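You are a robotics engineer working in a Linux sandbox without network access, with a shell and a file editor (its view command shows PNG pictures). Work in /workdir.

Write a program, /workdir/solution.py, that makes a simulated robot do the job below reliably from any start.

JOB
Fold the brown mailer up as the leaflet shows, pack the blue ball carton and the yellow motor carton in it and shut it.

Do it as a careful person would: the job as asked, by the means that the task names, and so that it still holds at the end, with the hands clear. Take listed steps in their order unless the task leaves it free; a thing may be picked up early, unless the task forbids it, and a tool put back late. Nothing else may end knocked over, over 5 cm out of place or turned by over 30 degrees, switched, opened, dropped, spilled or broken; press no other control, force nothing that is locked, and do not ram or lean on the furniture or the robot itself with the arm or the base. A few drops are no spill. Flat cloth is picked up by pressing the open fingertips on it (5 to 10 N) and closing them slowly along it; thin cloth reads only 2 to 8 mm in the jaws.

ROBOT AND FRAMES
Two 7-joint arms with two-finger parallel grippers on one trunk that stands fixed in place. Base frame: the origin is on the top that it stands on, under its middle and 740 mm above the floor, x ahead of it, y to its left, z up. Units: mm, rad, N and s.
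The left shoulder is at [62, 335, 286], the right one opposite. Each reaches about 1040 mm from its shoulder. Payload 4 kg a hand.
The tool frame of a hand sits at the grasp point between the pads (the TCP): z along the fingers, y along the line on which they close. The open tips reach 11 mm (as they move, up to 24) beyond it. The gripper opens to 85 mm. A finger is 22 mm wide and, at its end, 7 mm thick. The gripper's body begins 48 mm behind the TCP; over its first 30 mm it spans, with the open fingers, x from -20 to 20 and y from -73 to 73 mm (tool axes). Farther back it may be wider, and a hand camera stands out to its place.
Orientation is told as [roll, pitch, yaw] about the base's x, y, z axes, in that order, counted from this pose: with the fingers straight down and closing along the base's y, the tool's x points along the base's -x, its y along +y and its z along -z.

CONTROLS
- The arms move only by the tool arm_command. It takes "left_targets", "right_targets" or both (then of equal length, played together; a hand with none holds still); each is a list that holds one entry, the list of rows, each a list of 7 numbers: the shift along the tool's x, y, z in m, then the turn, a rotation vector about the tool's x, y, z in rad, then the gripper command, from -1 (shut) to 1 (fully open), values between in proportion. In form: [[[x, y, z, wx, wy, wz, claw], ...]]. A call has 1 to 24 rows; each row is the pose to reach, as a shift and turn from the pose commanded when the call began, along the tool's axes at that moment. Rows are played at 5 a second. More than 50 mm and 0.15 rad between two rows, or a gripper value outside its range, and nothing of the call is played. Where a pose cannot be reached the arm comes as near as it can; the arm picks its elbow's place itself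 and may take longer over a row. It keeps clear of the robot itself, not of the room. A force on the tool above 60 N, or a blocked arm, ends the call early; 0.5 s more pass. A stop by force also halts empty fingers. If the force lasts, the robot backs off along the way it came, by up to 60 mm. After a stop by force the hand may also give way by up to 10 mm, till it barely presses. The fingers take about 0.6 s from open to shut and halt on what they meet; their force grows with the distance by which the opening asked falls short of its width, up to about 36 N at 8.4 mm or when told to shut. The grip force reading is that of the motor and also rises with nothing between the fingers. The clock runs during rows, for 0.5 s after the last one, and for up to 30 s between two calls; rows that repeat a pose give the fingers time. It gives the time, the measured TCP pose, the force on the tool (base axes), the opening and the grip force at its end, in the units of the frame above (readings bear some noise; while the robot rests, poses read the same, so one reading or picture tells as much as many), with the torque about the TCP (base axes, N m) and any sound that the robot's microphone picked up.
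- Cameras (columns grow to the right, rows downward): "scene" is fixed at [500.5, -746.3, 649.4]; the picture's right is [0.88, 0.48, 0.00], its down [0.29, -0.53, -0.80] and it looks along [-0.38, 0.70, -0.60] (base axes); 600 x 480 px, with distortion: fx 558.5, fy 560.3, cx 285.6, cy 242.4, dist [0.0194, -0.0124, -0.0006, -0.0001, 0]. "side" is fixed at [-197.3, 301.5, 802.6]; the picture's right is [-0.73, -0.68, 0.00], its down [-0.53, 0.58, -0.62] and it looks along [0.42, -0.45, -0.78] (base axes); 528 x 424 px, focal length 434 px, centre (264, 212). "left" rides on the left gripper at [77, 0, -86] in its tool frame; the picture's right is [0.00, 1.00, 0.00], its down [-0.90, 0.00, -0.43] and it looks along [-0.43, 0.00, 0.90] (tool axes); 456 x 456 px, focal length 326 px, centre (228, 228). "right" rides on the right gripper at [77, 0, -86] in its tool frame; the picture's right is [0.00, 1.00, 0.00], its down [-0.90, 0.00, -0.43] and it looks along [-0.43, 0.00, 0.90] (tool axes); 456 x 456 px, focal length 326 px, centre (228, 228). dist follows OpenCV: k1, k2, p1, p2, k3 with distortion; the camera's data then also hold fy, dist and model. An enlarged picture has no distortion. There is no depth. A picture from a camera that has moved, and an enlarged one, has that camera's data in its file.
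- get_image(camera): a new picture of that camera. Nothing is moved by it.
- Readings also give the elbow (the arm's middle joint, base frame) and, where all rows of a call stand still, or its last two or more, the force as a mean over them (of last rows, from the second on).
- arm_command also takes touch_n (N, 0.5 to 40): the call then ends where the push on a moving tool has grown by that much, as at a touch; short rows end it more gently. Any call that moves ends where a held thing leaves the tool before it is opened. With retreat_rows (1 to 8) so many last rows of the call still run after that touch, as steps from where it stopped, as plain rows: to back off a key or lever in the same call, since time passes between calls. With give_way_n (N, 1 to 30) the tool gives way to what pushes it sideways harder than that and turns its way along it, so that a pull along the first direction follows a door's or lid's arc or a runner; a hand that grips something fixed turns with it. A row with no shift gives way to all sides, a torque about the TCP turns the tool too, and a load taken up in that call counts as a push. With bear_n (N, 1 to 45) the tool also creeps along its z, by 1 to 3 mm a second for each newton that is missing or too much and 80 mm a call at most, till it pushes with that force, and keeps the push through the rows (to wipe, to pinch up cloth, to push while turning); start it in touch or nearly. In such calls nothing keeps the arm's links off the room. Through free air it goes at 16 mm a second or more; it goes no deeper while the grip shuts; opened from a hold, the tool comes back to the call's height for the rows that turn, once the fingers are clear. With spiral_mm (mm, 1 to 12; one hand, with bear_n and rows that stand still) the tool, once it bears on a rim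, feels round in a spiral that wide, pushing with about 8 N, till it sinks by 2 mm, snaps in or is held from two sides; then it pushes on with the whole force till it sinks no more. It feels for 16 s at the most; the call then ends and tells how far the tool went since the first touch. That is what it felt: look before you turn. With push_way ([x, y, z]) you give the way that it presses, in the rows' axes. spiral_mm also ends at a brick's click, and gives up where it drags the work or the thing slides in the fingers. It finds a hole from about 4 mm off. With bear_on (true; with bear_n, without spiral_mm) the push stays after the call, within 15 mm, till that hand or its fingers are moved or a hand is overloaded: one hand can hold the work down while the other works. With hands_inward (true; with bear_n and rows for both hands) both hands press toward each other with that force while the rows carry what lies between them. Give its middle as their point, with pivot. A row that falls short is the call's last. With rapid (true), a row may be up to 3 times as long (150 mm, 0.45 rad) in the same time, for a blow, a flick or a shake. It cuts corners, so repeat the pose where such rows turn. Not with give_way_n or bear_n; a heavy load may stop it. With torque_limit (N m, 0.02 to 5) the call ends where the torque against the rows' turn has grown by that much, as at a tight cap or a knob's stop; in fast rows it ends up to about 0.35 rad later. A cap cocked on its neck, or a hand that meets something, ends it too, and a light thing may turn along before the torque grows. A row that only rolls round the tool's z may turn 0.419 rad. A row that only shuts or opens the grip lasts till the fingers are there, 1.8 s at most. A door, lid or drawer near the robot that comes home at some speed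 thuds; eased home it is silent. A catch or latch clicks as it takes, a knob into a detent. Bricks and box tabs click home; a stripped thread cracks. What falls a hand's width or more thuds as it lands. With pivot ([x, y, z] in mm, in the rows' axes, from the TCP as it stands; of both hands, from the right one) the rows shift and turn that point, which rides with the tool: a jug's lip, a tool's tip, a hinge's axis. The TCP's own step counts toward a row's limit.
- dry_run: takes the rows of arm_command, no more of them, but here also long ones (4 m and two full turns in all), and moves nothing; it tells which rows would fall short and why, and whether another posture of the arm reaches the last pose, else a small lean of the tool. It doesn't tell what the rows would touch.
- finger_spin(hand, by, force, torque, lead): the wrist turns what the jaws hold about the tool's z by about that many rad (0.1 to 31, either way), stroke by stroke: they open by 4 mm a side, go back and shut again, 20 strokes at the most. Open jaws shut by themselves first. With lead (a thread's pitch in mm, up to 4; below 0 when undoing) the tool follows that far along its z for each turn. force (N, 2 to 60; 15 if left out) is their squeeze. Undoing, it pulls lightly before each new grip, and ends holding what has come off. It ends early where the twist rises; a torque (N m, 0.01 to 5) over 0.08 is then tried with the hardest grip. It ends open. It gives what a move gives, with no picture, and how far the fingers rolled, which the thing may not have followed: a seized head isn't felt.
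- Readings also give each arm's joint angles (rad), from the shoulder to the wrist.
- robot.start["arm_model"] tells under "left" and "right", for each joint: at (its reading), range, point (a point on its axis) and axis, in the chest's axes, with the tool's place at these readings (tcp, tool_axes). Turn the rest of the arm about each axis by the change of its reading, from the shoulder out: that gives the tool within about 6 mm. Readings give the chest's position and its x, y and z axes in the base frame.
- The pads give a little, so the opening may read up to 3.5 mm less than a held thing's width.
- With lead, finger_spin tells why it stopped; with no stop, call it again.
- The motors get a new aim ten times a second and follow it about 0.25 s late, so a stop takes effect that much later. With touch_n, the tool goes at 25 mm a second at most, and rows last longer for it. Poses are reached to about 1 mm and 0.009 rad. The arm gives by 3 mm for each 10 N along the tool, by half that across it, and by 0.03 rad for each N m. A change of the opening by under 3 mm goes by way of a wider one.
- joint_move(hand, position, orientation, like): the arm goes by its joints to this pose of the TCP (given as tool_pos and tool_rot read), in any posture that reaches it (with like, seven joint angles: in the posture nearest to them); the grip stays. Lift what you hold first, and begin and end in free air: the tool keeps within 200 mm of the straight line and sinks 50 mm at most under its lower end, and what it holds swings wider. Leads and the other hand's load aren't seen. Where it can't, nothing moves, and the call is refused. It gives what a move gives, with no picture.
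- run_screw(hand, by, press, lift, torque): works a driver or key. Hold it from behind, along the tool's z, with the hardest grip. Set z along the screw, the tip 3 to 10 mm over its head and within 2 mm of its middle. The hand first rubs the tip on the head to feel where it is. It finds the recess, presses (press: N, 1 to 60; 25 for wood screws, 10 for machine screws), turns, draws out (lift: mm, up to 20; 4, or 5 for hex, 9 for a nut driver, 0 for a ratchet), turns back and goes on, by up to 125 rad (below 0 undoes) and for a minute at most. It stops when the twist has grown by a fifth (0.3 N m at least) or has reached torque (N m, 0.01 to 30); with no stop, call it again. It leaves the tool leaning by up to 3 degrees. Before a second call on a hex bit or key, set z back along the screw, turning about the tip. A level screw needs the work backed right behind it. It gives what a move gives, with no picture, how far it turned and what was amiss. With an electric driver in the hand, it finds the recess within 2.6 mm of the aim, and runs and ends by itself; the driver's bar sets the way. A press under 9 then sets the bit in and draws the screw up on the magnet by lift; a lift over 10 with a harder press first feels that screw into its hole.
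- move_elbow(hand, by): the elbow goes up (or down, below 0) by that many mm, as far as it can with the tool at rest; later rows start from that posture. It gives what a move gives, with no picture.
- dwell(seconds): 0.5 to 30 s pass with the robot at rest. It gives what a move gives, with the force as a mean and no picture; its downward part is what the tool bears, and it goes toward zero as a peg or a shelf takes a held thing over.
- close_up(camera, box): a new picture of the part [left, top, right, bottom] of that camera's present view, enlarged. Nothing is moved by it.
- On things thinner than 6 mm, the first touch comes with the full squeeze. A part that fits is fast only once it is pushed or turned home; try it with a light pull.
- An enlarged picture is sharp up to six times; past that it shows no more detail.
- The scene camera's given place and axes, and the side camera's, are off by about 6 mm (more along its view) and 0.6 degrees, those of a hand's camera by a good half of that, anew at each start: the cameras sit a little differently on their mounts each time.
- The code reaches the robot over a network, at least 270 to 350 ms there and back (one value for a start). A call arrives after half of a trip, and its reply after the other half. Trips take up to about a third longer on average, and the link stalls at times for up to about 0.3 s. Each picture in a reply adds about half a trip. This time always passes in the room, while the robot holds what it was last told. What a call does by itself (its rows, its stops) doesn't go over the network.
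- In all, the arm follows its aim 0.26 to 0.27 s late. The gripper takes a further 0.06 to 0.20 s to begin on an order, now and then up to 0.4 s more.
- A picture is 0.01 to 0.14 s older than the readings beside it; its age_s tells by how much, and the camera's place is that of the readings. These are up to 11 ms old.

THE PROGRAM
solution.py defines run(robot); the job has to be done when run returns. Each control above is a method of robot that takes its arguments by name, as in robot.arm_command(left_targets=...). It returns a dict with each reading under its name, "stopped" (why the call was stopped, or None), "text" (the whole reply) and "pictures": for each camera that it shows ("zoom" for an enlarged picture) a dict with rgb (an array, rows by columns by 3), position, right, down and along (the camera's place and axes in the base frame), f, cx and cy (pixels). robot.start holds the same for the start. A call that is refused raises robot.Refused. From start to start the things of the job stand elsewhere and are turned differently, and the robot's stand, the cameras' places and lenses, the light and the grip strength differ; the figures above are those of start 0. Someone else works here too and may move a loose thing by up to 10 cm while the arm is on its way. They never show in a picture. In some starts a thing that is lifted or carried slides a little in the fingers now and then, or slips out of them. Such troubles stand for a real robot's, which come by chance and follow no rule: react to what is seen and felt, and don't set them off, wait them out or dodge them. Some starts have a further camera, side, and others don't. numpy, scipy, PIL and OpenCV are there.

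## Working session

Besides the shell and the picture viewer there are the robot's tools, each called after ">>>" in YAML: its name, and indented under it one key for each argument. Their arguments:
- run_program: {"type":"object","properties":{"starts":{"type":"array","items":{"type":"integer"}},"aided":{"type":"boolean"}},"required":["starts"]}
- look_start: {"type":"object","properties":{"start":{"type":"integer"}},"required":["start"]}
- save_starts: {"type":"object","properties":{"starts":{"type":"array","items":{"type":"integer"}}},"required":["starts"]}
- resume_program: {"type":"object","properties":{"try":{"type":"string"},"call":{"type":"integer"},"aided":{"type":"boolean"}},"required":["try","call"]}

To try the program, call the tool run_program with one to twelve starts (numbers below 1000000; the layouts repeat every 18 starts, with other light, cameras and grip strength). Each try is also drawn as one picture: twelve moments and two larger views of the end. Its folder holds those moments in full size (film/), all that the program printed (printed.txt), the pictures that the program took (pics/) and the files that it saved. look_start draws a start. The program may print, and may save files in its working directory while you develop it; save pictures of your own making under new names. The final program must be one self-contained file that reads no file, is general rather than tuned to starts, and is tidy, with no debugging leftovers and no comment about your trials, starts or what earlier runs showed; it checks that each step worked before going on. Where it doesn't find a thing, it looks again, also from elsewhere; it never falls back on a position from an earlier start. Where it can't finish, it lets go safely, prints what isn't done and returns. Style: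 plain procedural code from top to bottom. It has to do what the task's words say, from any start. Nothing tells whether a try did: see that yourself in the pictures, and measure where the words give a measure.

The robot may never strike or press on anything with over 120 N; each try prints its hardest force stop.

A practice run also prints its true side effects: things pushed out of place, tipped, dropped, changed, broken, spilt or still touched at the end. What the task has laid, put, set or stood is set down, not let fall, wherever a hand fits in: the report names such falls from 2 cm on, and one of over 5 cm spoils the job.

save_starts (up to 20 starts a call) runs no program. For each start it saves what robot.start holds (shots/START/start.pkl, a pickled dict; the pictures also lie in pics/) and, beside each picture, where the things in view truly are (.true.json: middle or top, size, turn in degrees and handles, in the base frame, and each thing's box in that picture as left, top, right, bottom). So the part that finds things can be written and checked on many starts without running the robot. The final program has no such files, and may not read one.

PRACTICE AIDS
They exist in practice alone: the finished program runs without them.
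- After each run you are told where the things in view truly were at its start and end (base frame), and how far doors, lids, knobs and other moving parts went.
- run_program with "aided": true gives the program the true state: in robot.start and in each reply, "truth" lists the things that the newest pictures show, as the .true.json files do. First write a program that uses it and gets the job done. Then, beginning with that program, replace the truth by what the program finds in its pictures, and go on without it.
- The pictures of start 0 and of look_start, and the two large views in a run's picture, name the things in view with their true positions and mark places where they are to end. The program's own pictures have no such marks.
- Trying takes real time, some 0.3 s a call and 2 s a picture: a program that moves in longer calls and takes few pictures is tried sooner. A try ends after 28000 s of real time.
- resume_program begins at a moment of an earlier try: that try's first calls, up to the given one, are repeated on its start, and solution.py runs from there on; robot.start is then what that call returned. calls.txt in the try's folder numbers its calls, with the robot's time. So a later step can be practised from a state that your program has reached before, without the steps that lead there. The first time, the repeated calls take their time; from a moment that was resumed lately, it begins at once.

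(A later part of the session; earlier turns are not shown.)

```bash
cd /workdir; cat src/a_base.py src/b_motion.py
```

```text
"""Folds the brown mailer, packs the two cartons in it and shuts it.

Lengths are in mm, angles in degrees and forces in N unless a name says otherwise.
The mailer's own frame has u along its long walls, v towards the lid and z up.
A place is (x, y, yaw) of that frame on the bench; a pose is (position, axes, opening) of a hand.
"""
from contextlib import suppress
from itertools import groupby, product
from types import SimpleNamespace

import cv2
import numpy as np
from scipy.sparse import coo_matrix
from scipy.sparse.csgraph import dijkstra
from scipy.spatial import cKDTree
from scipy.spatial.transform import Rotation

U, V, Z = np.eye(3)
HANDS = ('left', 'right')
SIDE = {'left': 1, 'right': -1}
OTHER = {'left': 'right', 'right': 'left'}
DOWN = np.diag([-1.0, 1.0, -1.0])       # the tool's axes at zero roll, pitch and yaw
UPPER_ARM, FOREARM, HAND_LENGTH = 421.0, 314.4, 309.5
CORNER = np.array([-11.0, 0.0, 0.0])    # the fingertips' narrow edge, on the side away from the camera
CLEAR = 300.0                           # a hand at this height passes over everything on the bench
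CARD = 3.0
CARTONS = {'blue': (72.0, 44.0, 17.0), 'yellow': (62.0, 36.0, 20.0)}
TRAY_FLOOR = 4.0
EASEL = (420.0, 195.0, 270.0)           # the leaflet's stand, whose face leans back by 26 degrees

S = SimpleNamespace()                   # what is known of the robot, the room and the mailer


class Failed(Exception):
    """A step did not come out as it should."""


class Blocked(Failed):
    """An arm could not go where it should."""


# ---------------------------------------------------------------- geometry

def vec(*values):
    return np.array(values, float)


def cos(deg):
    return np.cos(np.radians(deg))


def sin(deg):
    return np.sin(np.radians(deg))


def wrap(angle, half=180.0):
    return (angle + half) % (2 * half) - half


def dot(a, b):
    return np.einsum('...i,...i->...', a, b)


def length(v):
    return np.sqrt(dot(v, v))


def unit(v):
    v = np.asarray(v, float)
    return v / np.maximum(length(v), 1e-9)[..., None]


def rot(axis, deg):
    return cv2.Rodrigues(unit(axis) * np.radians(deg))[0]


def heading(deg):
    return np.stack([cos(deg), sin(deg), 0 * cos(deg)], -1)


def bearing(v):
    return np.degrees(np.arctan2(v[..., 1], v[..., 0]))


def grid(*ranges):
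    return np.stack(np.meshgrid(*ranges, indexing='ij'), -1).reshape(-1, len(ranges)).astype(float)


def axes(z, x):
    """Axes with this z, and with x as near to the one given as can be."""
    z = unit(z)
    x = unit(x - z * dot(x, z))
    return np.column_stack([x, np.cross(z, x), z])


def lean(deg, way, camera):
    """Axes of a hand that points down, its wrist leaning towards way and its camera facing camera."""
    return axes(-(cos(deg) * Z + sin(deg) * unit(way)), camera)


def tip_length(opening):
    """How far the fingertips reach beyond the grasp point."""
    return np.sqrt(57.5 ** 2 - (opening / 2 - 5.5) ** 2) - 33.2


def tips(point, R, opening=0.0, offset=(0, 0, 0)):
    """The pose that puts a spot of the fingertips, offset from their middle, at point."""
    return np.asarray(point, float) - R @ (vec(0, 0, tip_length(opening)) + offset), R, opening


def shifted(pose, shift):
    return pose[0] + shift, pose[1], pose[2]


def opened(pose, opening):
    return pose[0], pose[1], opening


def above(pose):
    return shifted(pose, Z * max(0.0, CLEAR - pose[0][2]))


def frames(places):
    """Origins and axes of one place or of an array of places."""
    places = np.asarray(places, float)
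    u, v = heading(places[..., 2]), heading(places[..., 2] + 90)
    return places * vec(1, 1, 0), np.stack([u, v, np.cross(u, v)], -1)


def placed(pose, place=None):
    """A pose in the mailer's frame, told in the base frame."""
    origin, M = frames(S.place if place is None else place)
    return origin + M @ pose[0], M @ pose[1], pose[2]


def spots(points, places):
    """Where points of a thing lie when it stands at these places."""
    origin, M = frames(places)
    return origin[..., None, :] + points @ np.swapaxes(M, -1, -2)


def apart(a, b):
    return length((a - b)[..., :2]) + 2 * np.abs(wrap((a - b)[..., 2]))


def unplaced(pose):
    origin, M = frames(S.place)
    return M.T @ (pose[0] - origin), M.T @ pose[1], pose[2]


# ---------------------------------------------------------------- the mailer

def rectangle(u0, u1, v0, v1):
    return [(u0, v0), (u1, v0), (u1, v1), (u0, v1)]


def make_panels():
    """Each panel's parent, a point on its crease, the crease's direction and its outline on the flat blank."""
    panels = {
        'base': (None, (0, 0), (1, 0), rectangle(-93, 93, -54, 54)),
        'front': ('base', (0, -54), (-1, 0), rectangle(-90.2, 90.2, -114.5, -54)),
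        'back': ('base', (0, 54), (1, 0), rectangle(-90.2, 90.2, 54, 115)),
        'lid': ('back', (0, 115), (1, 0), rectangle(-82.5, 82.5, 115, 219.3)),
        'flap': ('lid', (0, 219.3), (1, 0), [(-77.7, 219.3), (77.7, 219.3), (77.7, 254), (71, 268), (57, 274.3),
                                             (-57, 274.3), (-71, 268), (-77.7, 254)])}
    ear = [(90.2, 57), (136.5, 57), (139.7, 60), (139.7, 97), (114.5, 111), (90.2, 112.5)]
    wing = [(82.5, 117.5), (97, 122), (110, 130), (123, 145), (134, 162), (134, 194.5), (82.5, 212)]
    for s in (1, -1):
        for name, parent, crease, outline in (
                ('front ear', 'front', 90.2, [(u, -v) for u, v in ear]),
                ('back ear', 'back', 90.2, ear),
                ('outer', 'base', 93, rectangle(93, 154.3, -55.3, 55.3)),
                ('top', ('outer', s), 154.3, rectangle(154.3, 160.7, -51, 51)),
                ('inner', ('top', s), 160.7, [(160.7, -51), (219.5, -48), (219.5, 48), (160.7, 51)]),
                ('front tab', ('inner', s), 219.5, rectangle(219.5, 222.5, -37.5, -19)),
                ('back tab', ('inner', s), 219.5, rectangle(219.5, 222.5, 19, 37.5)),
                ('wing', 'lid', 82.5, wing)):
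            panels[name, s] = (parent, (s * crease, 0), (0, -s), [(s * u, v) for u, v in outline])
    return panels


PANELS = make_panels()
FLAT = dict.fromkeys(PANELS, 0.0)


def panel_frames(folds):
    """The turn and shift that take each panel from the flat blank to where these folds put it."""
    result = {}
    for name, (parent, point, way, _) in PANELS.items():
        R, t = result.get(parent, (np.eye(3), np.zeros(3)))
        Q, crease = rot(vec(*way, 0), folds.get(name, 0.0)), vec(*point, CARD / 2)
        result[name] = R @ Q, t + R @ (crease - Q @ crease)
    return result


def mailer_points(folds):
    """Points along the edges of all panels, in the mailer's frame."""
    points = []
    for name, (R, t) in panel_frames(folds).items():
        corners = np.array([(u, v, CARD / 2) for u, v in PANELS[name][3]]) @ R.T + t
        for a, b in zip(corners, np.roll(corners, 1, 0)):
            points.extend(np.linspace(a, b, int(length(b - a) / 40) + 1, endpoint=False))
    points = np.array(points)
    return points[np.unique(np.round(points / 14), axis=0, return_index=True)[1]]


def swung(crease, outward, deg, radius):
    """A point on the outer face of a panel that has been folded up by deg."""
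    return crease + radius * (cos(deg) * outward + sin(deg) * Z) + CARD / 2 * (sin(deg) * outward - cos(deg) * Z)


# ---------------------------------------------------------------- moving the arms

def call(control, **arguments):
    reply = getattr(S.robot, control)(**arguments)
    S.readings.update(reply)
    S.clicks += sum(line.count('click') for line in reply['text'].split('\n') if line.startswith('heard'))
    return reply


def width(hand):
    return S.readings[hand + '_grip_width']


def measured(hand):
    R = Rotation.from_euler('xyz', S.readings[hand + '_tool_rot']).as_matrix() @ DOWN
    return np.array(S.readings[hand + '_tool_pos'], float), R, S.aim[hand][2]


def between(a, b, step, turn):
    """Evenly spaced poses after a up to b, at most step (mm) and turn (rad) apart."""
    spin = Rotation.from_matrix(a[1].T @ b[1]).as_rotvec()
    count = int(max(length(b[0] - a[0]) / step, length(spin) / turn)) + 1
    return [(a[0] + (b[0] - a[0]) * t, a[1] @ Rotation.from_rotvec(spin * t).as_matrix(), a[2] + (b[2] - a[2]) * t)
            for t in np.arange(1, count + 1) / count]


def clear_rows(hand, rows):
    """As many of these rows as an arm can follow before its elbow drifts close to a wall."""
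    p, R = (np.array([[row[i] for row in [S.aim[hand]] + rows]]) for i in (0, 1))
    balls = follow(hand, np.array([S.readings[hand + '_joint angles']]), p, R)[1][0]
    room = edge_distance(balls[:, 1:4], S.walls).min(-1)
    return rows[:np.argmax(np.r_[room[1:] < min(105, room[0] - 3), True])]


def glide(hand, poses, step=45.0, turn=0.14, **options):
    """Moves a hand through poses in the base frame. Returns whether a touch ended the move."""
    rows = []
    for pose in poses:
        rows += between(rows[-1] if rows else S.aim[hand], pose, step, turn)
    while rows:
        if len(clear_rows(hand, rows[:24])) < len(rows[:4]):
            call('move_elbow', hand=hand, by=100)
        part, (p, R, _) = clear_rows(hand, rows[:24]), S.aim[hand]
        if not part:
            raise Blocked(f'the {hand} elbow is too close to a wall')
        targets = [[*map(float, R.T @ (q - p) / 1000), *map(float, Rotation.from_matrix(R.T @ Q).as_rotvec()),
                    float(np.clip(opening / 42.5 - 1, -1, 1))] for q, Q, opening in part]
        stopped = call('arm_command', **{hand + '_targets': [targets]}, **options)['stopped'] or ''
        S.aim[hand] = part[-1]
        now = measured(hand)
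        astray = length(now[0] - part[-1][0]) > 22 or np.trace(now[1].T @ part[-1][1]) < 2.97
        if stopped or astray or 'bear_n' in options:
            S.aim[hand] = now
        if 'left the tool' in stopped and hand != S.carrier:
            rest = rows[min(int(np.argmin([length(row[0] - now[0]) for row in part])) + 1, len(rows) - 1):]
            rows = between(now, rest[0], step, turn) + rest[1:]
        elif stopped and 'touch_n' in options and 'left the tool' not in stopped:
            return True
        elif stopped or (astray and 'bear_n' not in options):
            raise Blocked(f'the {hand} hand did not get through' + (f' ({stopped})' if stopped else ''))
        else:
            rows = rows[len(part):]
    return False


def work(hand, poses, step=45.0, turn=0.14, **options):
    """Moves a hand through poses in the mailer's frame."""
    return glide(hand, [placed(pose) for pose in poses], step, turn, **options)


def press(hand, force, rows, shift=0.0, **options):
    """A hand that touches something presses straight down on it for so many rows, and then moves by shift."""
    poses = [S.aim[hand]] * rows + [shifted(S.aim[hand], shift)]
    glide(hand, poses, step=7, bear_n=force, push_way=(S.aim[hand][1].T @ -Z).tolist(), **options)


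def set_grip(hand, opening):
    glide(hand, [opened(S.aim[hand], opening)])


def wait(seconds):
    call('dwell', seconds=seconds)


def rise(hand):
    """Takes a hand straight up until it is above everything on the bench, or as far as that way is free."""
    if S.aim[hand][0][2] < CLEAR - 30:
        with suppress(Blocked):
            glide(hand, [above(S.aim[hand])])
        S.aim[hand] = measured(hand)


def swing_to(hand, pose, swivel):
    """Goes to a pose in free air by the joints, with the elbow swung as planned."""
    goal = np.clip(posture(hand, pose[0], pose[1], swivel)[0], -3.05, 3.05)
    for tries in range(3):
        with suppress(S.robot.Refused):
            for p, R, like in detours(hand, goal)[tries] + [(pose[0], pose[1], goal)]:
                reply = call('joint_move', hand=hand, position=p.tolist(), like=like.tolist(),
                             orientation=Rotation.from_matrix(R @ DOWN).as_euler('xyz').tolist())
                S.aim[hand] = measured(hand)
                if reply['stopped']:
                    raise Blocked(f'the {hand} arm was stopped on its way ({reply["stopped"]})')
            return
    glide(hand, [opened(pose, S.aim[hand][2])])


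def travel(hand, pose, swivel=0.0):
    """Goes up, over everything and straight down to a pose in the base frame."""
    rise(hand)
    swing_to(hand, above(pose), swivel)
    if pose[0][2] < CLEAR or abs(pose[2] - S.aim[hand][2]) > 1:
        glide(hand, [opened(S.aim[hand], pose[2]), pose, pose])


def lead(hand, poses, step):
    """Moves a hand that holds something through many poses, and undoes the elbow's drift to one side on the way."""
    for first in range(0, len(poses), 3):
        glide(hand, poses[first:first + 3], step)
        p, R, _ = measured(hand)
        if length(S.readings[hand + '_elbow'] - posture(hand, p, R, 0.0)[1]) > 75:
            call('move_elbow', hand=hand, by=100)
```

```bash
cd /workdir; cat src/c_plan.py
```

```text
# ---------------------------------------------------------------- choosing where and how to work

def shoulder(hand):
    return vec(60, 330 * SIDE[hand], 286)


def posture(hand, p, R, swivel):
    """Joint angles (rad), elbow and wrist for arrays of poses; swivel swings the elbow outward."""
    g, along = SIDE[hand], R[..., 2]
    wrist = p - HAND_LENGTH * along
    span = length(wrist - shoulder(hand))[..., None]
    line = (wrist - shoulder(hand)) / span
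    top = unit(Z - line * line[..., 2:])
    part = np.clip((UPPER_ARM ** 2 - FOREARM ** 2 + span ** 2) / (2 * span), -420, 420)
    out = top * cos(swivel) + g * np.cross(top, line) * sin(swivel)
    elbow = shoulder(hand) + line * part + out * np.sqrt(UPPER_ARM ** 2 - part ** 2)
    upper, fore = unit(elbow - shoulder(hand)), unit(wrist - elbow)
    forward = np.where(dot(upper[..., :2], line[..., :2]) < 0, -1, 1)
    q1 = np.arctan2(upper[..., 1] * forward, upper[..., 0] * forward)
    level, hinge = heading(np.degrees(q1) + 90), unit(np.cross(upper, fore))
    q3 = np.arctan2(-dot(hinge, np.cross(level, upper)), dot(hinge, level))
    below = np.cross(hinge, fore)
    bend = np.where(dot(along, below) < 0, -1, 1)
    q5 = np.arctan2(dot(along, hinge) * bend, dot(along, below) * bend)
    carried = below - (dot(below, along) / (1.0001 + dot(fore, along)))[..., None] * (fore + along)
    twist = np.arctan2(-dot(R[..., 0], np.cross(along, carried)), -dot(R[..., 0], carried))
    joints = [-g * q1, forward * np.arccos(upper[..., 2]), g * q3, np.arccos(np.clip(dot(upper, fore), -1, 1)),
              g * q5, bend * np.arccos(np.clip(dot(along, fore), -1, 1)), g * (twist - q5)]
    return np.stack(joints, -1), elbow, wrist


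LINK_RADII = vec(60, 65, 55, 55, 55, 50, 50, 45, 35, 20)


def arm_points(hand, p, R, elbow, wrist):
    """Middles of the balls, with LINK_RADII, that stand for an arm from its upper part to its fingertips."""
    along = R[..., 2]
    return np.stack([(shoulder(hand) + elbow) / 2, elbow, (2 * elbow + wrist) / 3, (elbow + 2 * wrist) / 3, wrist,
                     p - 230 * along, p - 150 * along, p - 75 * along, p - 100 * along + 70 * R[..., 0],
                     p + 5 * along], -2)


def arm_now(hand):
    p, R, _ = measured(hand)
    return arm_points(hand, p, R, np.array(S.readings[hand + '_elbow'], float), p - HAND_LENGTH * R[..., 2])


def arm_at(hand, joints):
    """For an array of joint angles (rad): the tool's places and axes, the arm's balls and how each joint moves the tool."""
    model, R, t = S.model[hand], np.eye(3), np.tile(S.readings['chest position'], (len(joints), 1))
    points, spins = [], []
    for angle, at, point, axis in zip(joints.T, model['at'], model['point'], model['axis']):
        points.append(R @ point + t)
        R = R @ Rotation.from_rotvec(np.outer(angle - at, axis)).as_matrix()
        spins.append(R @ axis)
        t = points[-1] - R @ point
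    p, R = R @ model['tcp'] + t, R @ np.transpose(model['tool_axes'])
    slopes = np.dstack([np.cross(spins, p - points) / 1000, spins]).swapaxes(0, 1)
    return p, R, arm_points(hand, p, R, points[3], points[5]), slopes


def follow(hand, joints, p, R):
    """Joint angles and balls along several paths of rows. The elbow drifts so that the joints move as little as they can."""
    history = []
    at, now, balls, slopes = arm_at(hand, joints)
    for goal, turned in zip(p.swapaxes(0, 1), R.swapaxes(0, 1)):
        for parts in range(int(max(length(goal - at).max() / 40, np.abs(turned - now).max() / 0.1)) + 1, 0, -1):
            miss = np.hstack([(goal - at) / 1000, Rotation.from_matrix(turned @ now.swapaxes(1, 2)).as_rotvec()])
            change = np.linalg.solve(slopes @ slopes.swapaxes(1, 2) + 1e-4 * np.eye(7), slopes @ miss[..., None])
            joints = joints + change[..., 0] / parts
            at, now, balls, slopes = arm_at(hand, joints)
        history.append((joints, balls))
    return [np.stack(part, 1) for part in zip(*history)]


def make_block(points, height):
    """An upright block of this height round these points: its sides' outward ways and offsets, and its height."""
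    corners = cv2.approxPolyDP(cv2.convexHull(points[:, :2].astype(np.float32)), 8, True)[:, 0]
    ways = heading(np.r_[bearing(np.roll(corners, -1, 0) - corners) - 90, 0, 90, 180, 270])
    return ways, (points @ ways.T).max(0), height


def block_distance(points, ways, offsets, height):
    return np.maximum((points @ ways.T - offsets).max(-1), points[..., 2] - height)


def edge_distance(points, edges):
    """How far points lie within some of the bench's edges, each given as its outward way and its offset."""
    return np.min([offset - points @ way for way, offset in edges], 0)


def post_distance(points, x, y, radius, height):
    return np.maximum(np.hypot(points[..., 0] - x, points[..., 1] - y) - radius, points[..., 2] - height)


def from_pole(points):
    """How far points lie ahead of the axis of the robot's mast, which leans back."""
    return points[..., 0] + np.interp(points[..., 2], (110, 720), (5, 155))


def mast_distance(points):
    x, y, z = np.moveaxis(points, -1, 0)
    plate = np.sqrt((x - np.clip(x, -80, 45)) ** 2 + y ** 2 + (z - 105) ** 2) - 40
    pole = np.hypot(from_pole(points), y) - np.interp(z, (720, 790), (22, 60))
    return np.minimum(np.minimum(plate, pole), post_distance(points, 0, 0, 55, 80))


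def arm_room(hand, points):
    """The least gap between an arm and the room, the robot's feet and the mast, round which it may not reach."""
    gaps = [mast_distance(points) - vec(5, 25, 30, 25, 15, 10, 5, 5, 5, 5),
            post_distance(points, 60, -330 * SIDE[hand], 70, 360),
            edge_distance(points, S.walls) - vec(-200, 75, 45, 20, 10, 10, 10, 10, 10, 10)]
    gaps += [block_distance(points, *block) for block in S.blocks.values()]
    own = post_distance(points[..., 5:, :], 60, 330 * SIDE[hand], 60, 350) - LINK_RADII[5:]
    behind = np.unwrap(np.arctan2(points[..., 1] * SIDE[hand], from_pole(points))).max(-1) > 3.3
    return np.minimum((np.min(gaps, 0) - LINK_RADII).min(-1), own.min(-1)) - 100 * behind


def arms_gap(a, b, count=10):
    """The least gap between the first count balls of two arms; a and b are arrays of (..., poses, balls, 3)."""
    a, b = a[..., :, None, :count, None, :], b[..., None, :, None, :count, :]
    return (length(a - b) - LINK_RADII[:count, None] - LINK_RADII[:count]).min((-1, -2, -3, -4))


def detours(hand, goal):
    """The stops on the three clearest ways by the joints to a posture. The straight way has none."""
    start, (low, high) = vec(*S.readings[hand + '_joint angles']), np.transpose(S.model[hand]['range'])
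    scatter = np.random.default_rng(0).normal(size=(300, 7)) * np.linspace(0, 0.8, 300)[:, None]
    stops = np.clip((start + goal) / 2 + scatter, low + 0.03, high - 0.03)
    stops[:, 1] = np.clip(stops[:, 1], -1.2, 1.2)
    paths = np.vstack([np.linspace(start, stops, 8, endpoint=False), np.linspace(stops, goal, 9)])
    p, R, balls = (part.reshape(17, 300, *part.shape[1:]) for part in arm_at(hand, paths.reshape(-1, 7))[:3])
    mailer = spots(mailer_points(S.folds), S.place)
    room = np.min([arm_room(hand, balls), arms_gap(balls[:, :, None], arm_now(OTHER[hand])[None]) - 15,
                   (block_distance(balls, *make_block(mailer, mailer[:, 2].max())) - LINK_RADII).min(-1),
                   p[..., 2] - p[[0, -1], 0, 2].min() + 60], 0)
    toll = 1 + (np.maximum(0, 15 - room) / 7) ** 2
    cost = ((toll[1:] + toll[:-1]) / 2 * np.abs(np.diff(paths, axis=0)).max(-1)).sum(0) + 0.7 * scatter.any(-1)
    return [[(p[8, k], R[8, k], stops[k])] if k else [] for k in np.argsort(cost)[:3]]


def ease(hand, p, R, swivels=(0, -20, 20), drift=False):
    """How far (about in mm) an arm stays from its limits along each of several paths, given as (paths, poses, ...).

    Returns that margin, the swivel that gives it and the arm's balls."""
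    best = None
    for swivel in swivels:
        q, elbow, wrist = posture(hand, p, R, swivel)
        span, points = length(wrist - shoulder(hand)), arm_points(hand, p, R, elbow, wrist)
        if drift:
            q, points = follow(hand, q[:, 0], p, R)
        twist = np.unwrap(q[..., 4] + q[..., 6], axis=-1)
        roll = np.abs(twist - q[..., 4] * np.minimum(1, np.abs(q[..., 5]) / 0.5))
        margin = np.min([span - 252, 730 - span, (2.02 - np.abs(q[..., 5])) * 250, (2.95 - roll) * 100,
                         (3.0 - np.abs(q[..., 0])) * 100, arm_room(hand, points)], 0).min(-1)
        margin = np.minimum(margin, 45) - 0.2 * abs(swivel)
        if best is None:
            best = margin, np.full(margin.shape, float(swivel)), points
        better = margin > best[0]
        best = (np.where(better, margin, best[0]), np.where(better, swivel, best[1]),
                np.where(better[:, None, None, None], points, best[2]))
    return best


def ease_at(hand, poses, places, **options):
    """The same for a path in the mailer's frame at each of several places."""
    origin, M = frames(places)
    p, R = np.array([pose[0] for pose in poses]), np.array([pose[1] for pose in poses])
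    return ease(hand, origin[:, None] + p @ M.transpose(0, 2, 1), M[:, None] @ R, **options)


def ease_of(hand, paths, **options):
    """The same for several paths of one length in the base frame."""
    return ease(hand, np.array([[pose[0] for pose in path] for path in paths]),
                np.array([[pose[1] for pose in path] for path in paths]), **options)


def points_room(points, places):
    """The least gap round these points of the mailer at these places. What lies flat slides under the robot's feet."""
    if len(places) > 2000:
        return np.concatenate([points_room(points, part) for part in np.array_split(places, 2)])
    every = spots(points, places)
    gaps = [(edge_distance(every, S.walls) - 10).min(-1)]
    gaps += [(block_distance(every, *block) - 5).min(-1) for block in S.blocks.values()]
    standing = every[:, points[:, 2] > 6]
    if standing.size:
        gaps += [post_distance(standing, 60, 330 * s, 55, 300).min(-1) for s in (1, -1)] + [mast_distance(standing).min(-1)]
    return np.min(gaps, 0)


def swept(*changes):
    """The points that the mailer passes through as its folds change in these ways."""
    now = mailer_points(S.folds)
    points = np.vstack([mailer_points({**S.folds, **change}) for change in changes])
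    return points[length(points[:, None] - now).min(1) > 3]


def support(points, places):
    """How far these points of the mailer lie within the bench."""
    return edge_distance(spots(np.array(points, float), places), S.edges).min(-1)


def weight_centre():
    centres, areas = [], []
    for name, (R, t) in panel_frames(S.folds).items():
        outline = np.array(PANELS[name][3], np.float32)
        centres.append(R @ vec(*outline.mean(0), 0) + t)
        areas.append(cv2.contourArea(outline))
    return np.average(centres, 0, areas)


def footing(places):
    """The margin with which the mailer, folded as it is now, stands on the bench and clear of all else."""
    margin = support([weight_centre(), np.zeros(3)], places) - 15
    near = margin > -60
    if near.any():
        margin[near] = np.minimum(margin[near], points_room(mailer_points(S.folds), places[near]))
    return margin


def spread(count, most):
    """At most so many of the numbers below count, evenly spread."""
    return np.unique(np.linspace(0, count - 1, most).round().astype(int))


def sample(path):
    """A few poses that stand for a path and for the way down to it."""
    return [above(path[0])] + [path[i] for i in spread(len(path), 5)]


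def way_of(side=0, on_bench=((0, 0, 0),), moving=np.zeros((1, 3)), workers=HANDS, **parts):
    """A way to do a step: for each of its parts, the paths to pick from. The holder does those named hold.

    The points on_bench need the bench under them, and the moving ones need room."""
    return SimpleNamespace(side=side, on_bench=on_bench, moving=moving, workers=workers, parts=parts)


def worth(margin):
    """What a margin is worth in effort: nothing more beyond 35 mm, and much less as it gets tight."""
    return np.minimum(margin, 35) - np.maximum(0, 15 - margin) ** 2 / 4


def choose(ways, places, effort):
    """Picks the way to do a step together with the hands and the place for it, given the effort of getting there."""
    plans = []
    for way, worker in ((way, worker) for way in ways for worker in way.workers):
        hands = {name: OTHER[worker] if name.startswith('hold') else worker for name in way.parts}
        room = points_room(way.moving, places)
        margin = np.min([support(way.on_bench, places) + 15, room + 5, 3 * room + 5], 0).clip(None, 45)
        for place in S.shunned:
            margin[apart(places, place) < 70] -= 45
        for name, paths in way.parts.items():
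            live = margin >= min(-10, margin.max())
            margin[live] = np.minimum(margin[live], np.max(
                [screen(hands[name], sample(path), places[live]) for path in paths.values()], 0))
        best = np.argsort(effort - worth(margin))[:40]
        plans.append(detailed(way, hands, places[best], margin[best], effort[best]))
    return max(plans, key=lambda plan: plan.score)


def detailed(way, hands, places, margin, effort):
    """Picks the path and the elbow's swivel for each part of a way at each of a few places, and then the place."""
    keys, swivels, arms, each = {}, {}, {}, np.arange(len(places))
    for name in sorted(way.parts, key=lambda name: name.startswith('hold')):
        options = way.parts[name]
        room, swivel, balls = map(np.array, zip(*(ease_at(hands[name], [above(path[0])] + path, places, drift=True)
                                                  for path in options.values())))
        balls = balls[:, :, spread(balls.shape[2], 11)]
        for other in (arms[part][:, 1:] for part in arms if hands[part] != hands[name]):
            room = np.min([room, arms_gap(balls[:, :, 1:], other, 7) + 15, arms_gap(balls[:, :, 1:], other, 5) - 15], 0)
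        held = np.array([[(hands[name], key) == (S.holder, S.grip)] for key in options])
        picks = np.argmax(np.minimum(room, 30) + 10 * held + room / 1000, 0)
        keys[name], swivels[name], arms[name] = [list(options)[i] for i in picks], swivel[picks, each], balls[picks, each]
        margin = np.minimum(margin, room[picks, each])
    k = np.argmax(worth(margin) - effort)
    key, swivel, balls = ({name: picked[name][k] for name in way.parts} for picked in (keys, swivels, arms))
    return SimpleNamespace(side=way.side, place=places[k], margin=margin[k], score=worth(margin[k]) - effort[k], hand=hands,
                           key=key, swivel=swivel, balls=balls, path={name: way.parts[name][key[name]] for name in key})


def screen(hand, poses, places, **options):
    """The margin of a path at many places, worked out in full only where the wrist is within reach."""
    span = length(spots(np.array([p - HAND_LENGTH * R[:, 2] for p, R, _ in poses]), places) - shoulder(hand))
    margin = np.minimum(span - 252, 730 - span).min(-1)
    near = margin > -10
    if near.any():
        margin[near] = ease_at(hand, poses, places[near], **options)[0]
    return margin


def explore(start, spacing, room, grips, held):
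    """Charts the cheapest ways to take a thing from start to the places of a lattice, changing grips where needed.

    room tells the thing's own margin at places, and grips holds a few poses for each pair of a hand and a grip.
    The chart has a layer of nodes for each of these pairs, after one for the thing that nobody holds."""
    step = vec(spacing, spacing, spacing / 2)
    cells = grid(*(np.arange((low - at) // spacing, (high - at) // spacing + 1)
                   for at, low, high in zip(start, (-200, -780), (680, 780))), np.arange(360 / step[2]))
    margin = room(start + cells * step)
    free = margin > min(-5, room(start[None])[0] - 3)
    cells, margin = cells[free], margin[free]
    places, count, first = start + cells * step, len(cells), np.argmin(length(cells))
    pairs = cKDTree(cells + vec(100, 100, 0), boxsize=(200, 200, 360 / step[2])).query_pairs(1.8, output_type='ndarray')
    span = length(wrap(places[pairs[:, 0]] - places[pairs[:, 1]]) * vec(1, 1, 1.6)) / 50
    links, layers = [], [None, *grips]
    for layer, (hand, key) in enumerate(grips, 1):
        gap = screen(hand, grips[hand, key], places, swivels=(0,))
        if (hand, key) == held:
            gap[first] = max(gap[first], 10)
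        toll, usable = 1 + (np.maximum(0, 22 - np.minimum(gap, margin)) / 9) ** 2, gap > -5
        twist = posture(hand, *placed(grips[hand, key][-1], places)[:2], 0.0)[0][:, 4::2].sum(-1)
        linked, nodes = usable[pairs].all(-1) & (np.ptp(twist[pairs], axis=-1) < 2), np.flatnonzero(usable)
        links += [np.column_stack([pairs[linked] + layer * count, span[linked] * toll[pairs[linked]].mean(-1)]),
                  np.column_stack([nodes, nodes + layer * count, 4 + toll[nodes]])]
    a, b, price = np.vstack(links).T
    graph = coo_matrix((price, (a.astype(int), b.astype(int))), shape=(count * len(layers),) * 2)
    cost, before = dijkstra(graph, False, first + count * (layers.index(held) if held in layers else 0), True)
    return SimpleNamespace(places=places, layers=layers, cost=cost.reshape(-1, count), before=before)


def legs_to(chart, goal, wish):
    """The charted way to the place nearest to goal, as pairs of a grip and its places. It ends in the wished grip if cheap."""
    count, k = len(chart.places), np.argmin(apart(chart.places, goal))
    layer = chart.layers.index(wish) if wish in chart.layers else 0
    nodes, legs = [k + count * layer * (chart.cost[layer, k] < chart.cost[0, k] + 5)], []
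    while chart.before[nodes[-1]] >= 0:
        nodes.append(chart.before[nodes[-1]])
    for layer, part in groupby(nodes[::-1], lambda node: node // count):
        places = chart.places[np.array(list(part)) % count]
        places[:, 2] = np.unwrap(places[:, 2], period=360)
        places[1:-1] = (places[:-2] + 2 * places[1:-1] + places[2:]) / 4
        if len(places) > 1:
            legs.append((chart.layers[layer], places))
    return legs


def park(hand, avoid):
    """Takes an idle hand to where it is clear of the other arm's balls in avoid."""
    if S.aim[hand][0][2] > CLEAR - 30 and arms_gap(arm_now(hand)[None], avoid) > 90:
        return
    poses = []
    for turn in range(-30, 91, 15):
        way = heading(SIDE[hand] * turn)
        for radius, height, tilt in ((300, 340, 0), (420, 340, 0), (480, 480, 35), (480, 800, 80)):
            p = shoulder(hand) * vec(1, 1, 0) + way * radius + Z * height
            poses.append((p, lean(tilt, -way, way + Z), S.aim[hand][2]))
    margin, swivel, balls = ease_of(hand, [[pose] for pose in poses])
    margin = np.minimum(margin, np.minimum(arms_gap(balls, avoid) - 60, 40))
    i = np.argmax(margin - np.array([length(pose[0] - S.aim[hand][0]) for pose in poses]) / 40)
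    travel(hand, poses[i], swivel[i])


def stand_clear():
    """Takes both hands away from the mailer."""
    column = spots(np.linspace(400 * Z, 100 * Z, len(LINK_RADII)), S.place)
    for hand in HANDS:
        park(hand, np.array([column, arm_now(OTHER[hand])]))
```

```bash
cd /workdir; cat src/d3_look.py src/e_hold.py
```

```text
# ---------------------------------------------------------------- looking

def regions(mask, size):
    """The connected parts of a mask that are at least size cells wide, as masks over its flattened cells."""
    kernel = cv2.getStructuringElement(cv2.MORPH_ELLIPSE, (size, size))
    count, labels = cv2.connectedComponents(cv2.morphologyEx(mask.astype(np.uint8), cv2.MORPH_OPEN, kernel))
    return [labels.ravel() == label for label in range(1, count)]


def straight_side(cells, turns):
    """The one of these bearings towards which a patch of cells has its longest straight side."""
    out = cells @ heading(turns).T
    return turns[np.argmax((out > np.quantile(out, 0.999, axis=0) - 30).sum(0))]


def easel_block(cells, front):
    """The leaflet's stand, from the cells that it covers or hides. It faces the bench's front, more or less."""
    way = heading(straight_side(cells, front + np.arange(-35, 35.1, 1)))
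    foot, along = np.quantile(cells @ way, 0.999) + 8, np.cross(Z, way)
    spread = cells[cells @ way > foot - 45] @ along
    spare = max(EASEL[0] - np.ptp(spread), 10)
    return (np.array([cos(26) * way + sin(26) * Z, -way, along, -along]),
            vec(cos(26) * foot, EASEL[1] + 15 - foot, spread.max() + spare, spare - spread.min()), EASEL[2])


def map_bench(views):
    """Finds the bench's edges, the walls and what else stands on the bench, by the colour round the blank."""
    shape = (181, 221)
    cells = grid(np.linspace(-800, 1000, shape[0]), np.linspace(-1100, 1100, shape[1]), [0])
    blank = covered(vec(*S.place[:2], 5000), cells, posed('mailer', S.place, {}))
    away = 10 * cv2.distanceTransform((~blank).reshape(shape).astype(np.uint8), cv2.DIST_L2, 5).ravel()
    shown, bare, wooden, red = np.zeros((4, len(cells)))
    for name in {view.name for view in views}:
        own = [view for view in views if view.name == name]
        visible = np.array([seen(view, cells) & (length(cells - view.eye) < (1100 if name in HANDS else 1700)) for view in own])
        tints = np.array([read(cv2.blur(view.tint, (5, 5)), pixels(view, cells)) for view in own])
        beside = tints[visible & (away > 15) & (away < 80)]
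        if len(beside) > 100:
            tints -= np.median(beside[beside.sum(-1) < np.median(beside.sum(-1)) + 0.02], 0)
            shown += visible.sum(0)
            bare += (visible & (np.abs(tints) < vec(0.03, 0.04)).all(-1)).sum(0)
            wooden += (visible & (tints.sum(-1) > 0.4)).sum(0)
            red += (visible & coloured(tints, 'tray')).sum(0)
    bare = (bare > 0.3 * shown) & ~blank
    top = cells[max(regions((bare | (away < 15)).reshape(shape), 5), key=np.sum) & bare]
    front = straight_side(top, S.place[2] - 90 + np.arange(-55, 55.1, 0.5))
    S.edges = [(way, np.quantile(top @ way, 0.999) + 3) for way in heading(front + vec(0, 90, 180, 270))]
    S.walls, S.blocks, stand = S.edges[1:], {}, np.zeros((0, 3))
    wood = cells[(wooden > 0.5 * shown) & (edge_distance(cells, S.edges[::2]) > 0)]
    beyond = [np.sum(np.abs(edge_distance(wood, [edge]) + 110) < 90) for edge in S.edges[1::2]]
    if max(beyond) >= 20:
        way, offset = S.walls.pop(2 * np.argmax(beyond))
        S.blocks['things on the next table'] = -way[None], vec(-offset - 172), 12.0
    taken = (shown > 0) & ~bare & (away > 15) & (edge_distance(cells, S.edges) > 10)
    for k, part in enumerate(sorted(regions(taken.reshape(shape), 9), key=np.sum, reverse=True)):
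        if np.mean(red[part] > 0.5 * shown[part]) > 0.25:
            S.blocks[k] = make_block(cells[part], 25)
        elif len(stand) and cKDTree(stand).query(cells[part])[0].min() > 150:
            S.blocks[k] = make_block(cells[part], EASEL[2])
        else:
            stand = np.vstack([stand, cells[part]])
            S.blocks['leaflet'] = easel_block(stand, front)


def fixed_views():
    return [take_view(name) for name in S.mounts if name not in HANDS]


def survey():
    """Finds the flat blank, measures the cameras' seats against it and maps the bench."""
    views = fixed_views() + [take_view(hand) for hand in HANDS]
    found = search(views, 'mailer')
    if found and found.share > 0.2:
        S.place = found.place
    first = min(HANDS, key=lambda hand: length(S.aim[hand][0][:2] - S.place[:2]))
    home = above(S.aim[first])
    views = pan(first) + fixed_views()
    swing_to(first, home, 0.0)
    views += pan(OTHER[first]) + fixed_views()
    found = search([view for view in views if view.name in HANDS], 'mailer')
    if found:
        found = fit(views, 'mailer', found.place, {}, {}, (25, 18, 12, 8, 5, 4, 3), tuple(S.mounts))
    if not found or found.share < 0.6:
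        raise Failed('the flat blank was not found')
    S.place, S.folds = found.place, dict(FLAT)
    map_bench(views)
    S.cartons = {name: found.place for name in CARTONS for found in [search(views, name)] if found}


def views_of(points):
    """Pictures of the fixed cameras and of the hands' cameras that have some of these points in view."""
    return fixed_views() + [take_view(hand) for hand in HANDS if share_seen(hand, measured(hand), points) > 0.15]


def fold_leeway():
    """How far each fold that can move may have moved since it was last seen."""
    leeway = {name: 6.0 for name in ('front', 'back', 'lid', 'flap')}
    for s in (1, -1):
        leeway['wing', s] = 6.0
        if s not in S.locked:
            leeway.update({('front ear', s): 6.0, ('back ear', s): 6.0, ('outer', s): 3.0, ('inner', s): 3.0})
    return {name: slack if abs(S.folds.get(name, 0)) > 5 else 1.5 for name, slack in leeway.items()}


def positions(name):
    """The ways in which a fold may stand. A side wall's three folds go together."""
    if name[0] != 'outer':
        return [{name: angle} for angle in range(0, 121, 10)]
    return [dict(zip((name, ('top', name[1]), ('inner', name[1])), angles))
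            for angles in ((0, 0, 0), (20, 0, 0), (40, 0, 0), (45, 25, 35), (50, 40, 60), (70, 50, 70), (90, 85, 95))]


def match_mailer(views, unsure):
    """Fits the mailer to the pictures: where it was, else round about. The unsure folds may stand at any angle."""
    found = fit(views, 'mailer', S.place, S.folds, fold_leeway(), (10, 6, 4))
    if found.share < 0.6:
        ranked = rank(views, 'mailer', S.place + grid(range(-132, 133, 12), range(-132, 133, 12), range(-42, 43, 6)), S.folds, 9)
        other = best_fit(views, 'mailer', ranked, S.folds, fold_leeway(), (14, 9, 6, 4))
        if other.share > found.share + 0.15:
            found = other

    def merit(change):
        good, count = agreement(views, 'mailer', found.place, {**found.folds, **change})
        return 1.15 * good - count

    for name in unsure:
        change = max(positions(name), key=merit)
        if merit(change) > merit({}) + 8:
            found = fit(views, 'mailer', found.place, {**found.folds, **change}, {**fold_leeway(), name: 10.0}, (8, 5, 4))
    return found


def look(unsure=(), quick=False):
    """Finds how the mailer lies now. Unless quick, a free hand goes to look too in case of doubt or surprise."""
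    views = views_of(spots(mailer_points(S.folds), S.place))
    for tries in range(3):
        found = match_mailer(views, unsure)
        surprise = found.share < 0.7 or any(abs(found.folds.get(name, 0) - S.folds.get(name, 0)) > 20 for name in unsure)
        if found.share > (0.5 if quick else 0.6):
            if found.doubt < 1.5 or apart(found.place, S.place) > 3 * found.doubt:
                S.place = found.place
            if quick or tries == 2 or (found.doubt < 1.5 and not surprise):
                S.folds = found.folds
                return
        if quick or tries == 2:
            break
        views = views + go_and_see(spots(mailer_points(S.folds), S.place), [view for view in views if view.name in HANDS])
    if not quick:
        raise Failed('the mailer was not found, or does not look as it should')


def folded(name):
    return S.folds.get(name, 0) > (50 if name == 'front' else 60)


def confirm(expected, tolerance=25):
    """Checks in pictures that these folds stand about as expected."""
    S.folds.update(expected)
    look(list(expected))
    if any(S.folds[name] < angle - tolerance for name, angle in expected.items()):
        raise Failed('a fold has sprung back')


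def find_carton(name):
    """The place of a carton, seen by a hand's camera from nearby."""
    views = []
    for tries in range(4):
        guess = S.cartons.get(name, S.place)
        points = spots(grid((-40, 0, 40), (-30, 30), [20]), guess)
        if tries == 0:
            views = views_of(points)
        elif tries < 3 or name in S.cartons:
            views += go_and_see(points, [view for view in views if view.name in HANDS])
        found = search(views, name)
        if found and found.share > 0.35:
            S.cartons[name] = found.place
            near = [view for view in views if view.name in HANDS and length(view.eye - points.mean(0)) < 560]
            found = fit(near, name, found.place, {}, {}, (8, 5, 4)) if near else None
            if found and found.share > 0.45 and found.doubt < 5:
                S.cartons[name] = found.place
                return found.place
    raise Failed(f'the {name} carton was not found')


# ---------------------------------------------------------------- holding and placing the mailer

def front_grip(u, tilt, camera):
    """A pinch on the front wall; tilt leans the wrist towards +u, and camera is the side that the camera faces."""
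    return tips(vec(u, -54, 27), lean(tilt, U, camera * U))


GRIPS = {(u * s, tilt * s, camera): front_grip(u * s, tilt * s, camera)
         for u, tilt in ((58, 10), (48, 24), (30, 0)) for s in (1, -1) for camera in (1, -1)}


def grips_opposite(s):
    return {key: [grip] for key, grip in GRIPS.items() if key[0] * s < -40}


def tilted(grip, roll, pitch=0.0):
    """The grip with the mailer's side at +u raised by roll and its lid raised by pitch."""
    T, foot = rot(V, -roll) @ rot(U, pitch), vec(-93 * np.sign(roll), -54, 0)
    return foot + T @ (grip[0] - foot) + Z, T @ grip[1], grip[2]


def approach(hand, pose, swivel, balls):
    """Brings a hand down to a pose in the mailer's frame. A mailer that nobody holds is looked at first."""
    if S.holder is None:
        park(OTHER[hand], balls)
    rise(hand)
    swing_to(hand, above(placed(pose)), swivel)
    if S.holder is None:
        expected = S.place
        look(quick=True)
        if apart(expected, S.place) > 15:
            raise Failed('the mailer has been moved')
    work(hand, [above(pose), pose, pose])


def enter(plan, part):
    """Brings the hand for a part of the plan to the start of its path, and returns that hand and that path."""
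    approach(plan.hand[part], plan.path[part][0], plan.swivel[part], plan.balls[part])
    return plan.hand[part], plan.path[part]


def check_pinch(hand):
    if not 0.8 < width(hand) < 7:
        raise Failed('the card is not between the fingers')


def take_hold(hand, key, swivel, balls):
    """Lowers the open fingers over the front wall, which may lean out, and shuts them on it."""
    if (hand, key) == (S.holder, S.grip):
        return
    let_go()
    grip, out = GRIPS[key], 0 if S.locked else 30
    astride = opened(shifted(grip, -out / 2 * V), 34 + out)
    approach(hand, shifted(astride, 50 * Z), swivel, balls)
    if work(hand, [astride], step=6, touch_n=12):
        raise Failed('the fingers came down on the front wall')
    S.holder, S.grip, S.folds['front'] = hand, key, 90
    work(hand, [opened(grip, 32), opened(grip, 18), grip, grip, grip])
    check_pinch(hand)


def hold_front(plan):
    take_hold(plan.hand['hold'], plan.key['hold'], plan.swivel['hold'], plan.balls['hold'])
    return plan.hand['hold'], GRIPS[plan.key['hold']]


def let_go(opening=30.0):
    if S.grip and not S.locked:
        S.folds['front'] = 78
    hand, S.holder, S.grip = S.holder, None, None
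    if hand:
        if S.aim[hand][2] < opening and width(hand) > 0.8:
            set_grip(hand, opening)
        glide(hand, [shifted(S.aim[hand], 50 * Z)], step=20)
        rise(hand)


def pressing(u, v, R, opening=0.0):
    """The pose with the lowest corner of the fingertips a little above a spot of the flat card."""
    down = R.T @ -Z
    corner = vec(11 * np.clip(down[0] * 50, -1, 1), (opening / 2 + 3.3) * np.clip(down[1] * 50, -1, 1), -3)
    return tips(vec(u, v, 13), R, opening, corner + 3 * unit(down * vec(0, 1, 1)))


def touch_card(hand, pose):
    if not work(hand, [shifted(pose, -16 * Z)], step=2, touch_n=2):
        raise Failed('the fingers did not meet the card')
    S.holder = hand


def bear_down(hand, pose, force):
    """A hand that stands at a pressing pose presses the card on the bench and keeps pressing."""
    touch_card(hand, pose)
    for _ in range(3):
        press(hand, force, 3, bear_on=True)
        if S.readings[hand + '_contact_force'][2] > 0.6 * force:
            return
    raise Failed('the holding hand does not press on the card')


def place_in(hand, grip):
    """The place of a thing that a hand holds with this grip."""
    p, R, _ = S.aim[hand]
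    M = R @ grip[1].T
    return vec(*(p - M @ grip[0])[:2], bearing(M[:, 0]))


def slide(hand, key, places):
    """Slides the mailer through these places by its front wall."""
    balls = np.vstack(ease_at(hand, [above(GRIPS[key]), GRIPS[key]], places, swivels=(0,))[2])
    if (hand, key) == (S.holder, S.grip):
        park(OTHER[hand], balls)
    take_hold(hand, key, 0.0, balls)
    places = places + np.linspace(1, 0, len(places))[:, None] * wrap(S.place - places[0])
    try:
        lead(hand, [placed(shifted(GRIPS[key], Z), place) for place in places[1:]] + [placed(GRIPS[key], places[-1])], 25)
    finally:
        S.place = place_in(hand, GRIPS[key])
    check_pinch(hand)
    look()
    if apart(S.place, places[-1]) > 30:
        raise Failed('the mailer did not follow the hand')


def plan_here(ways):
    return choose(ways, S.place[None], np.zeros(1))


def drag(goal):
    """Draws the flat blank some way towards goal with a fingertip, which slips on it for half of its stroke."""
    shift = unplaced((goal * vec(1, 1, 0), DOWN, 0))[0]
    shift *= min(1, 65 / length(shift))
    starts = {(turn, camera): pressing(*-0.4 * shift[:2], lean(30, heading(turn), camera * heading(turn)))
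              for turn in range(0, 360, 30) for camera in (1, -1)}
    plan = plan_here([way_of(work={key: [pose, shifted(pose, 1.8 * shift)] for key, pose in starts.items()})])
    if plan.margin < -15:
        raise Failed('no hand reaches the flat blank')
    hand, path = enter(plan, 'work')
    touch_card(hand, path[0])
    press(hand, 8, 3, shift=frames(S.place)[1] @ (1.8 * shift))
    let_go()
    S.place = S.place + (goal - S.place) * min(1, 65 / apart(goal, S.place))
    look()


def arrange_flat(ways):
    """Picks a way to do a step on the flat blank, which has no handle, and drags it only if it has to."""
    plan = plan_here(ways)
    for _ in range(6):
        if plan.margin >= 10:
            break
        places = S.place + grid(range(-180, 181, 12), range(-180, 181, 12), [0])
        places = places[(footing(places) > 10) | (apart(places, S.place) < 1)]
        other = choose(ways, places, apart(places, S.place) / 5 + 10)
        if other.score <= plan.score:
            break
        drag(other.place)
        plan = plan_here(ways)
    return plan


def arrange_folded(ways):
    """Picks a way to do a step, and first slides the mailer if there is a better place for it."""
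    plan, legs = plan_here(ways), []
    grips = {(hand, key): [above(grip), grip] for hand in HANDS for key, grip in GRIPS.items()}
    for spacing in (30, 18):
        if plan.margin >= 20 and plan.score > -10:
            break
        chart = explore(S.place, spacing, footing, grips, (S.holder, S.grip))
        reached = np.isfinite(chart.cost[0]) & (footing(chart.places) > 8)
        other = choose(ways, chart.places[reached], chart.cost[0, reached]) if reached.any() else plan
        if other.score > plan.score:
            plan, legs = other, legs_to(chart, other.place, (other.hand.get('hold'), other.key.get('hold')))
    for (hand, key), places in legs:
        slide(hand, key, places)
    return plan


def arrange(ways):
    plan = arrange_folded(ways) if folded('front') else arrange_flat(ways)
    if plan.margin < -15:
        raise Failed('the arms cannot reach the mailer as this step needs')
    return plan
```

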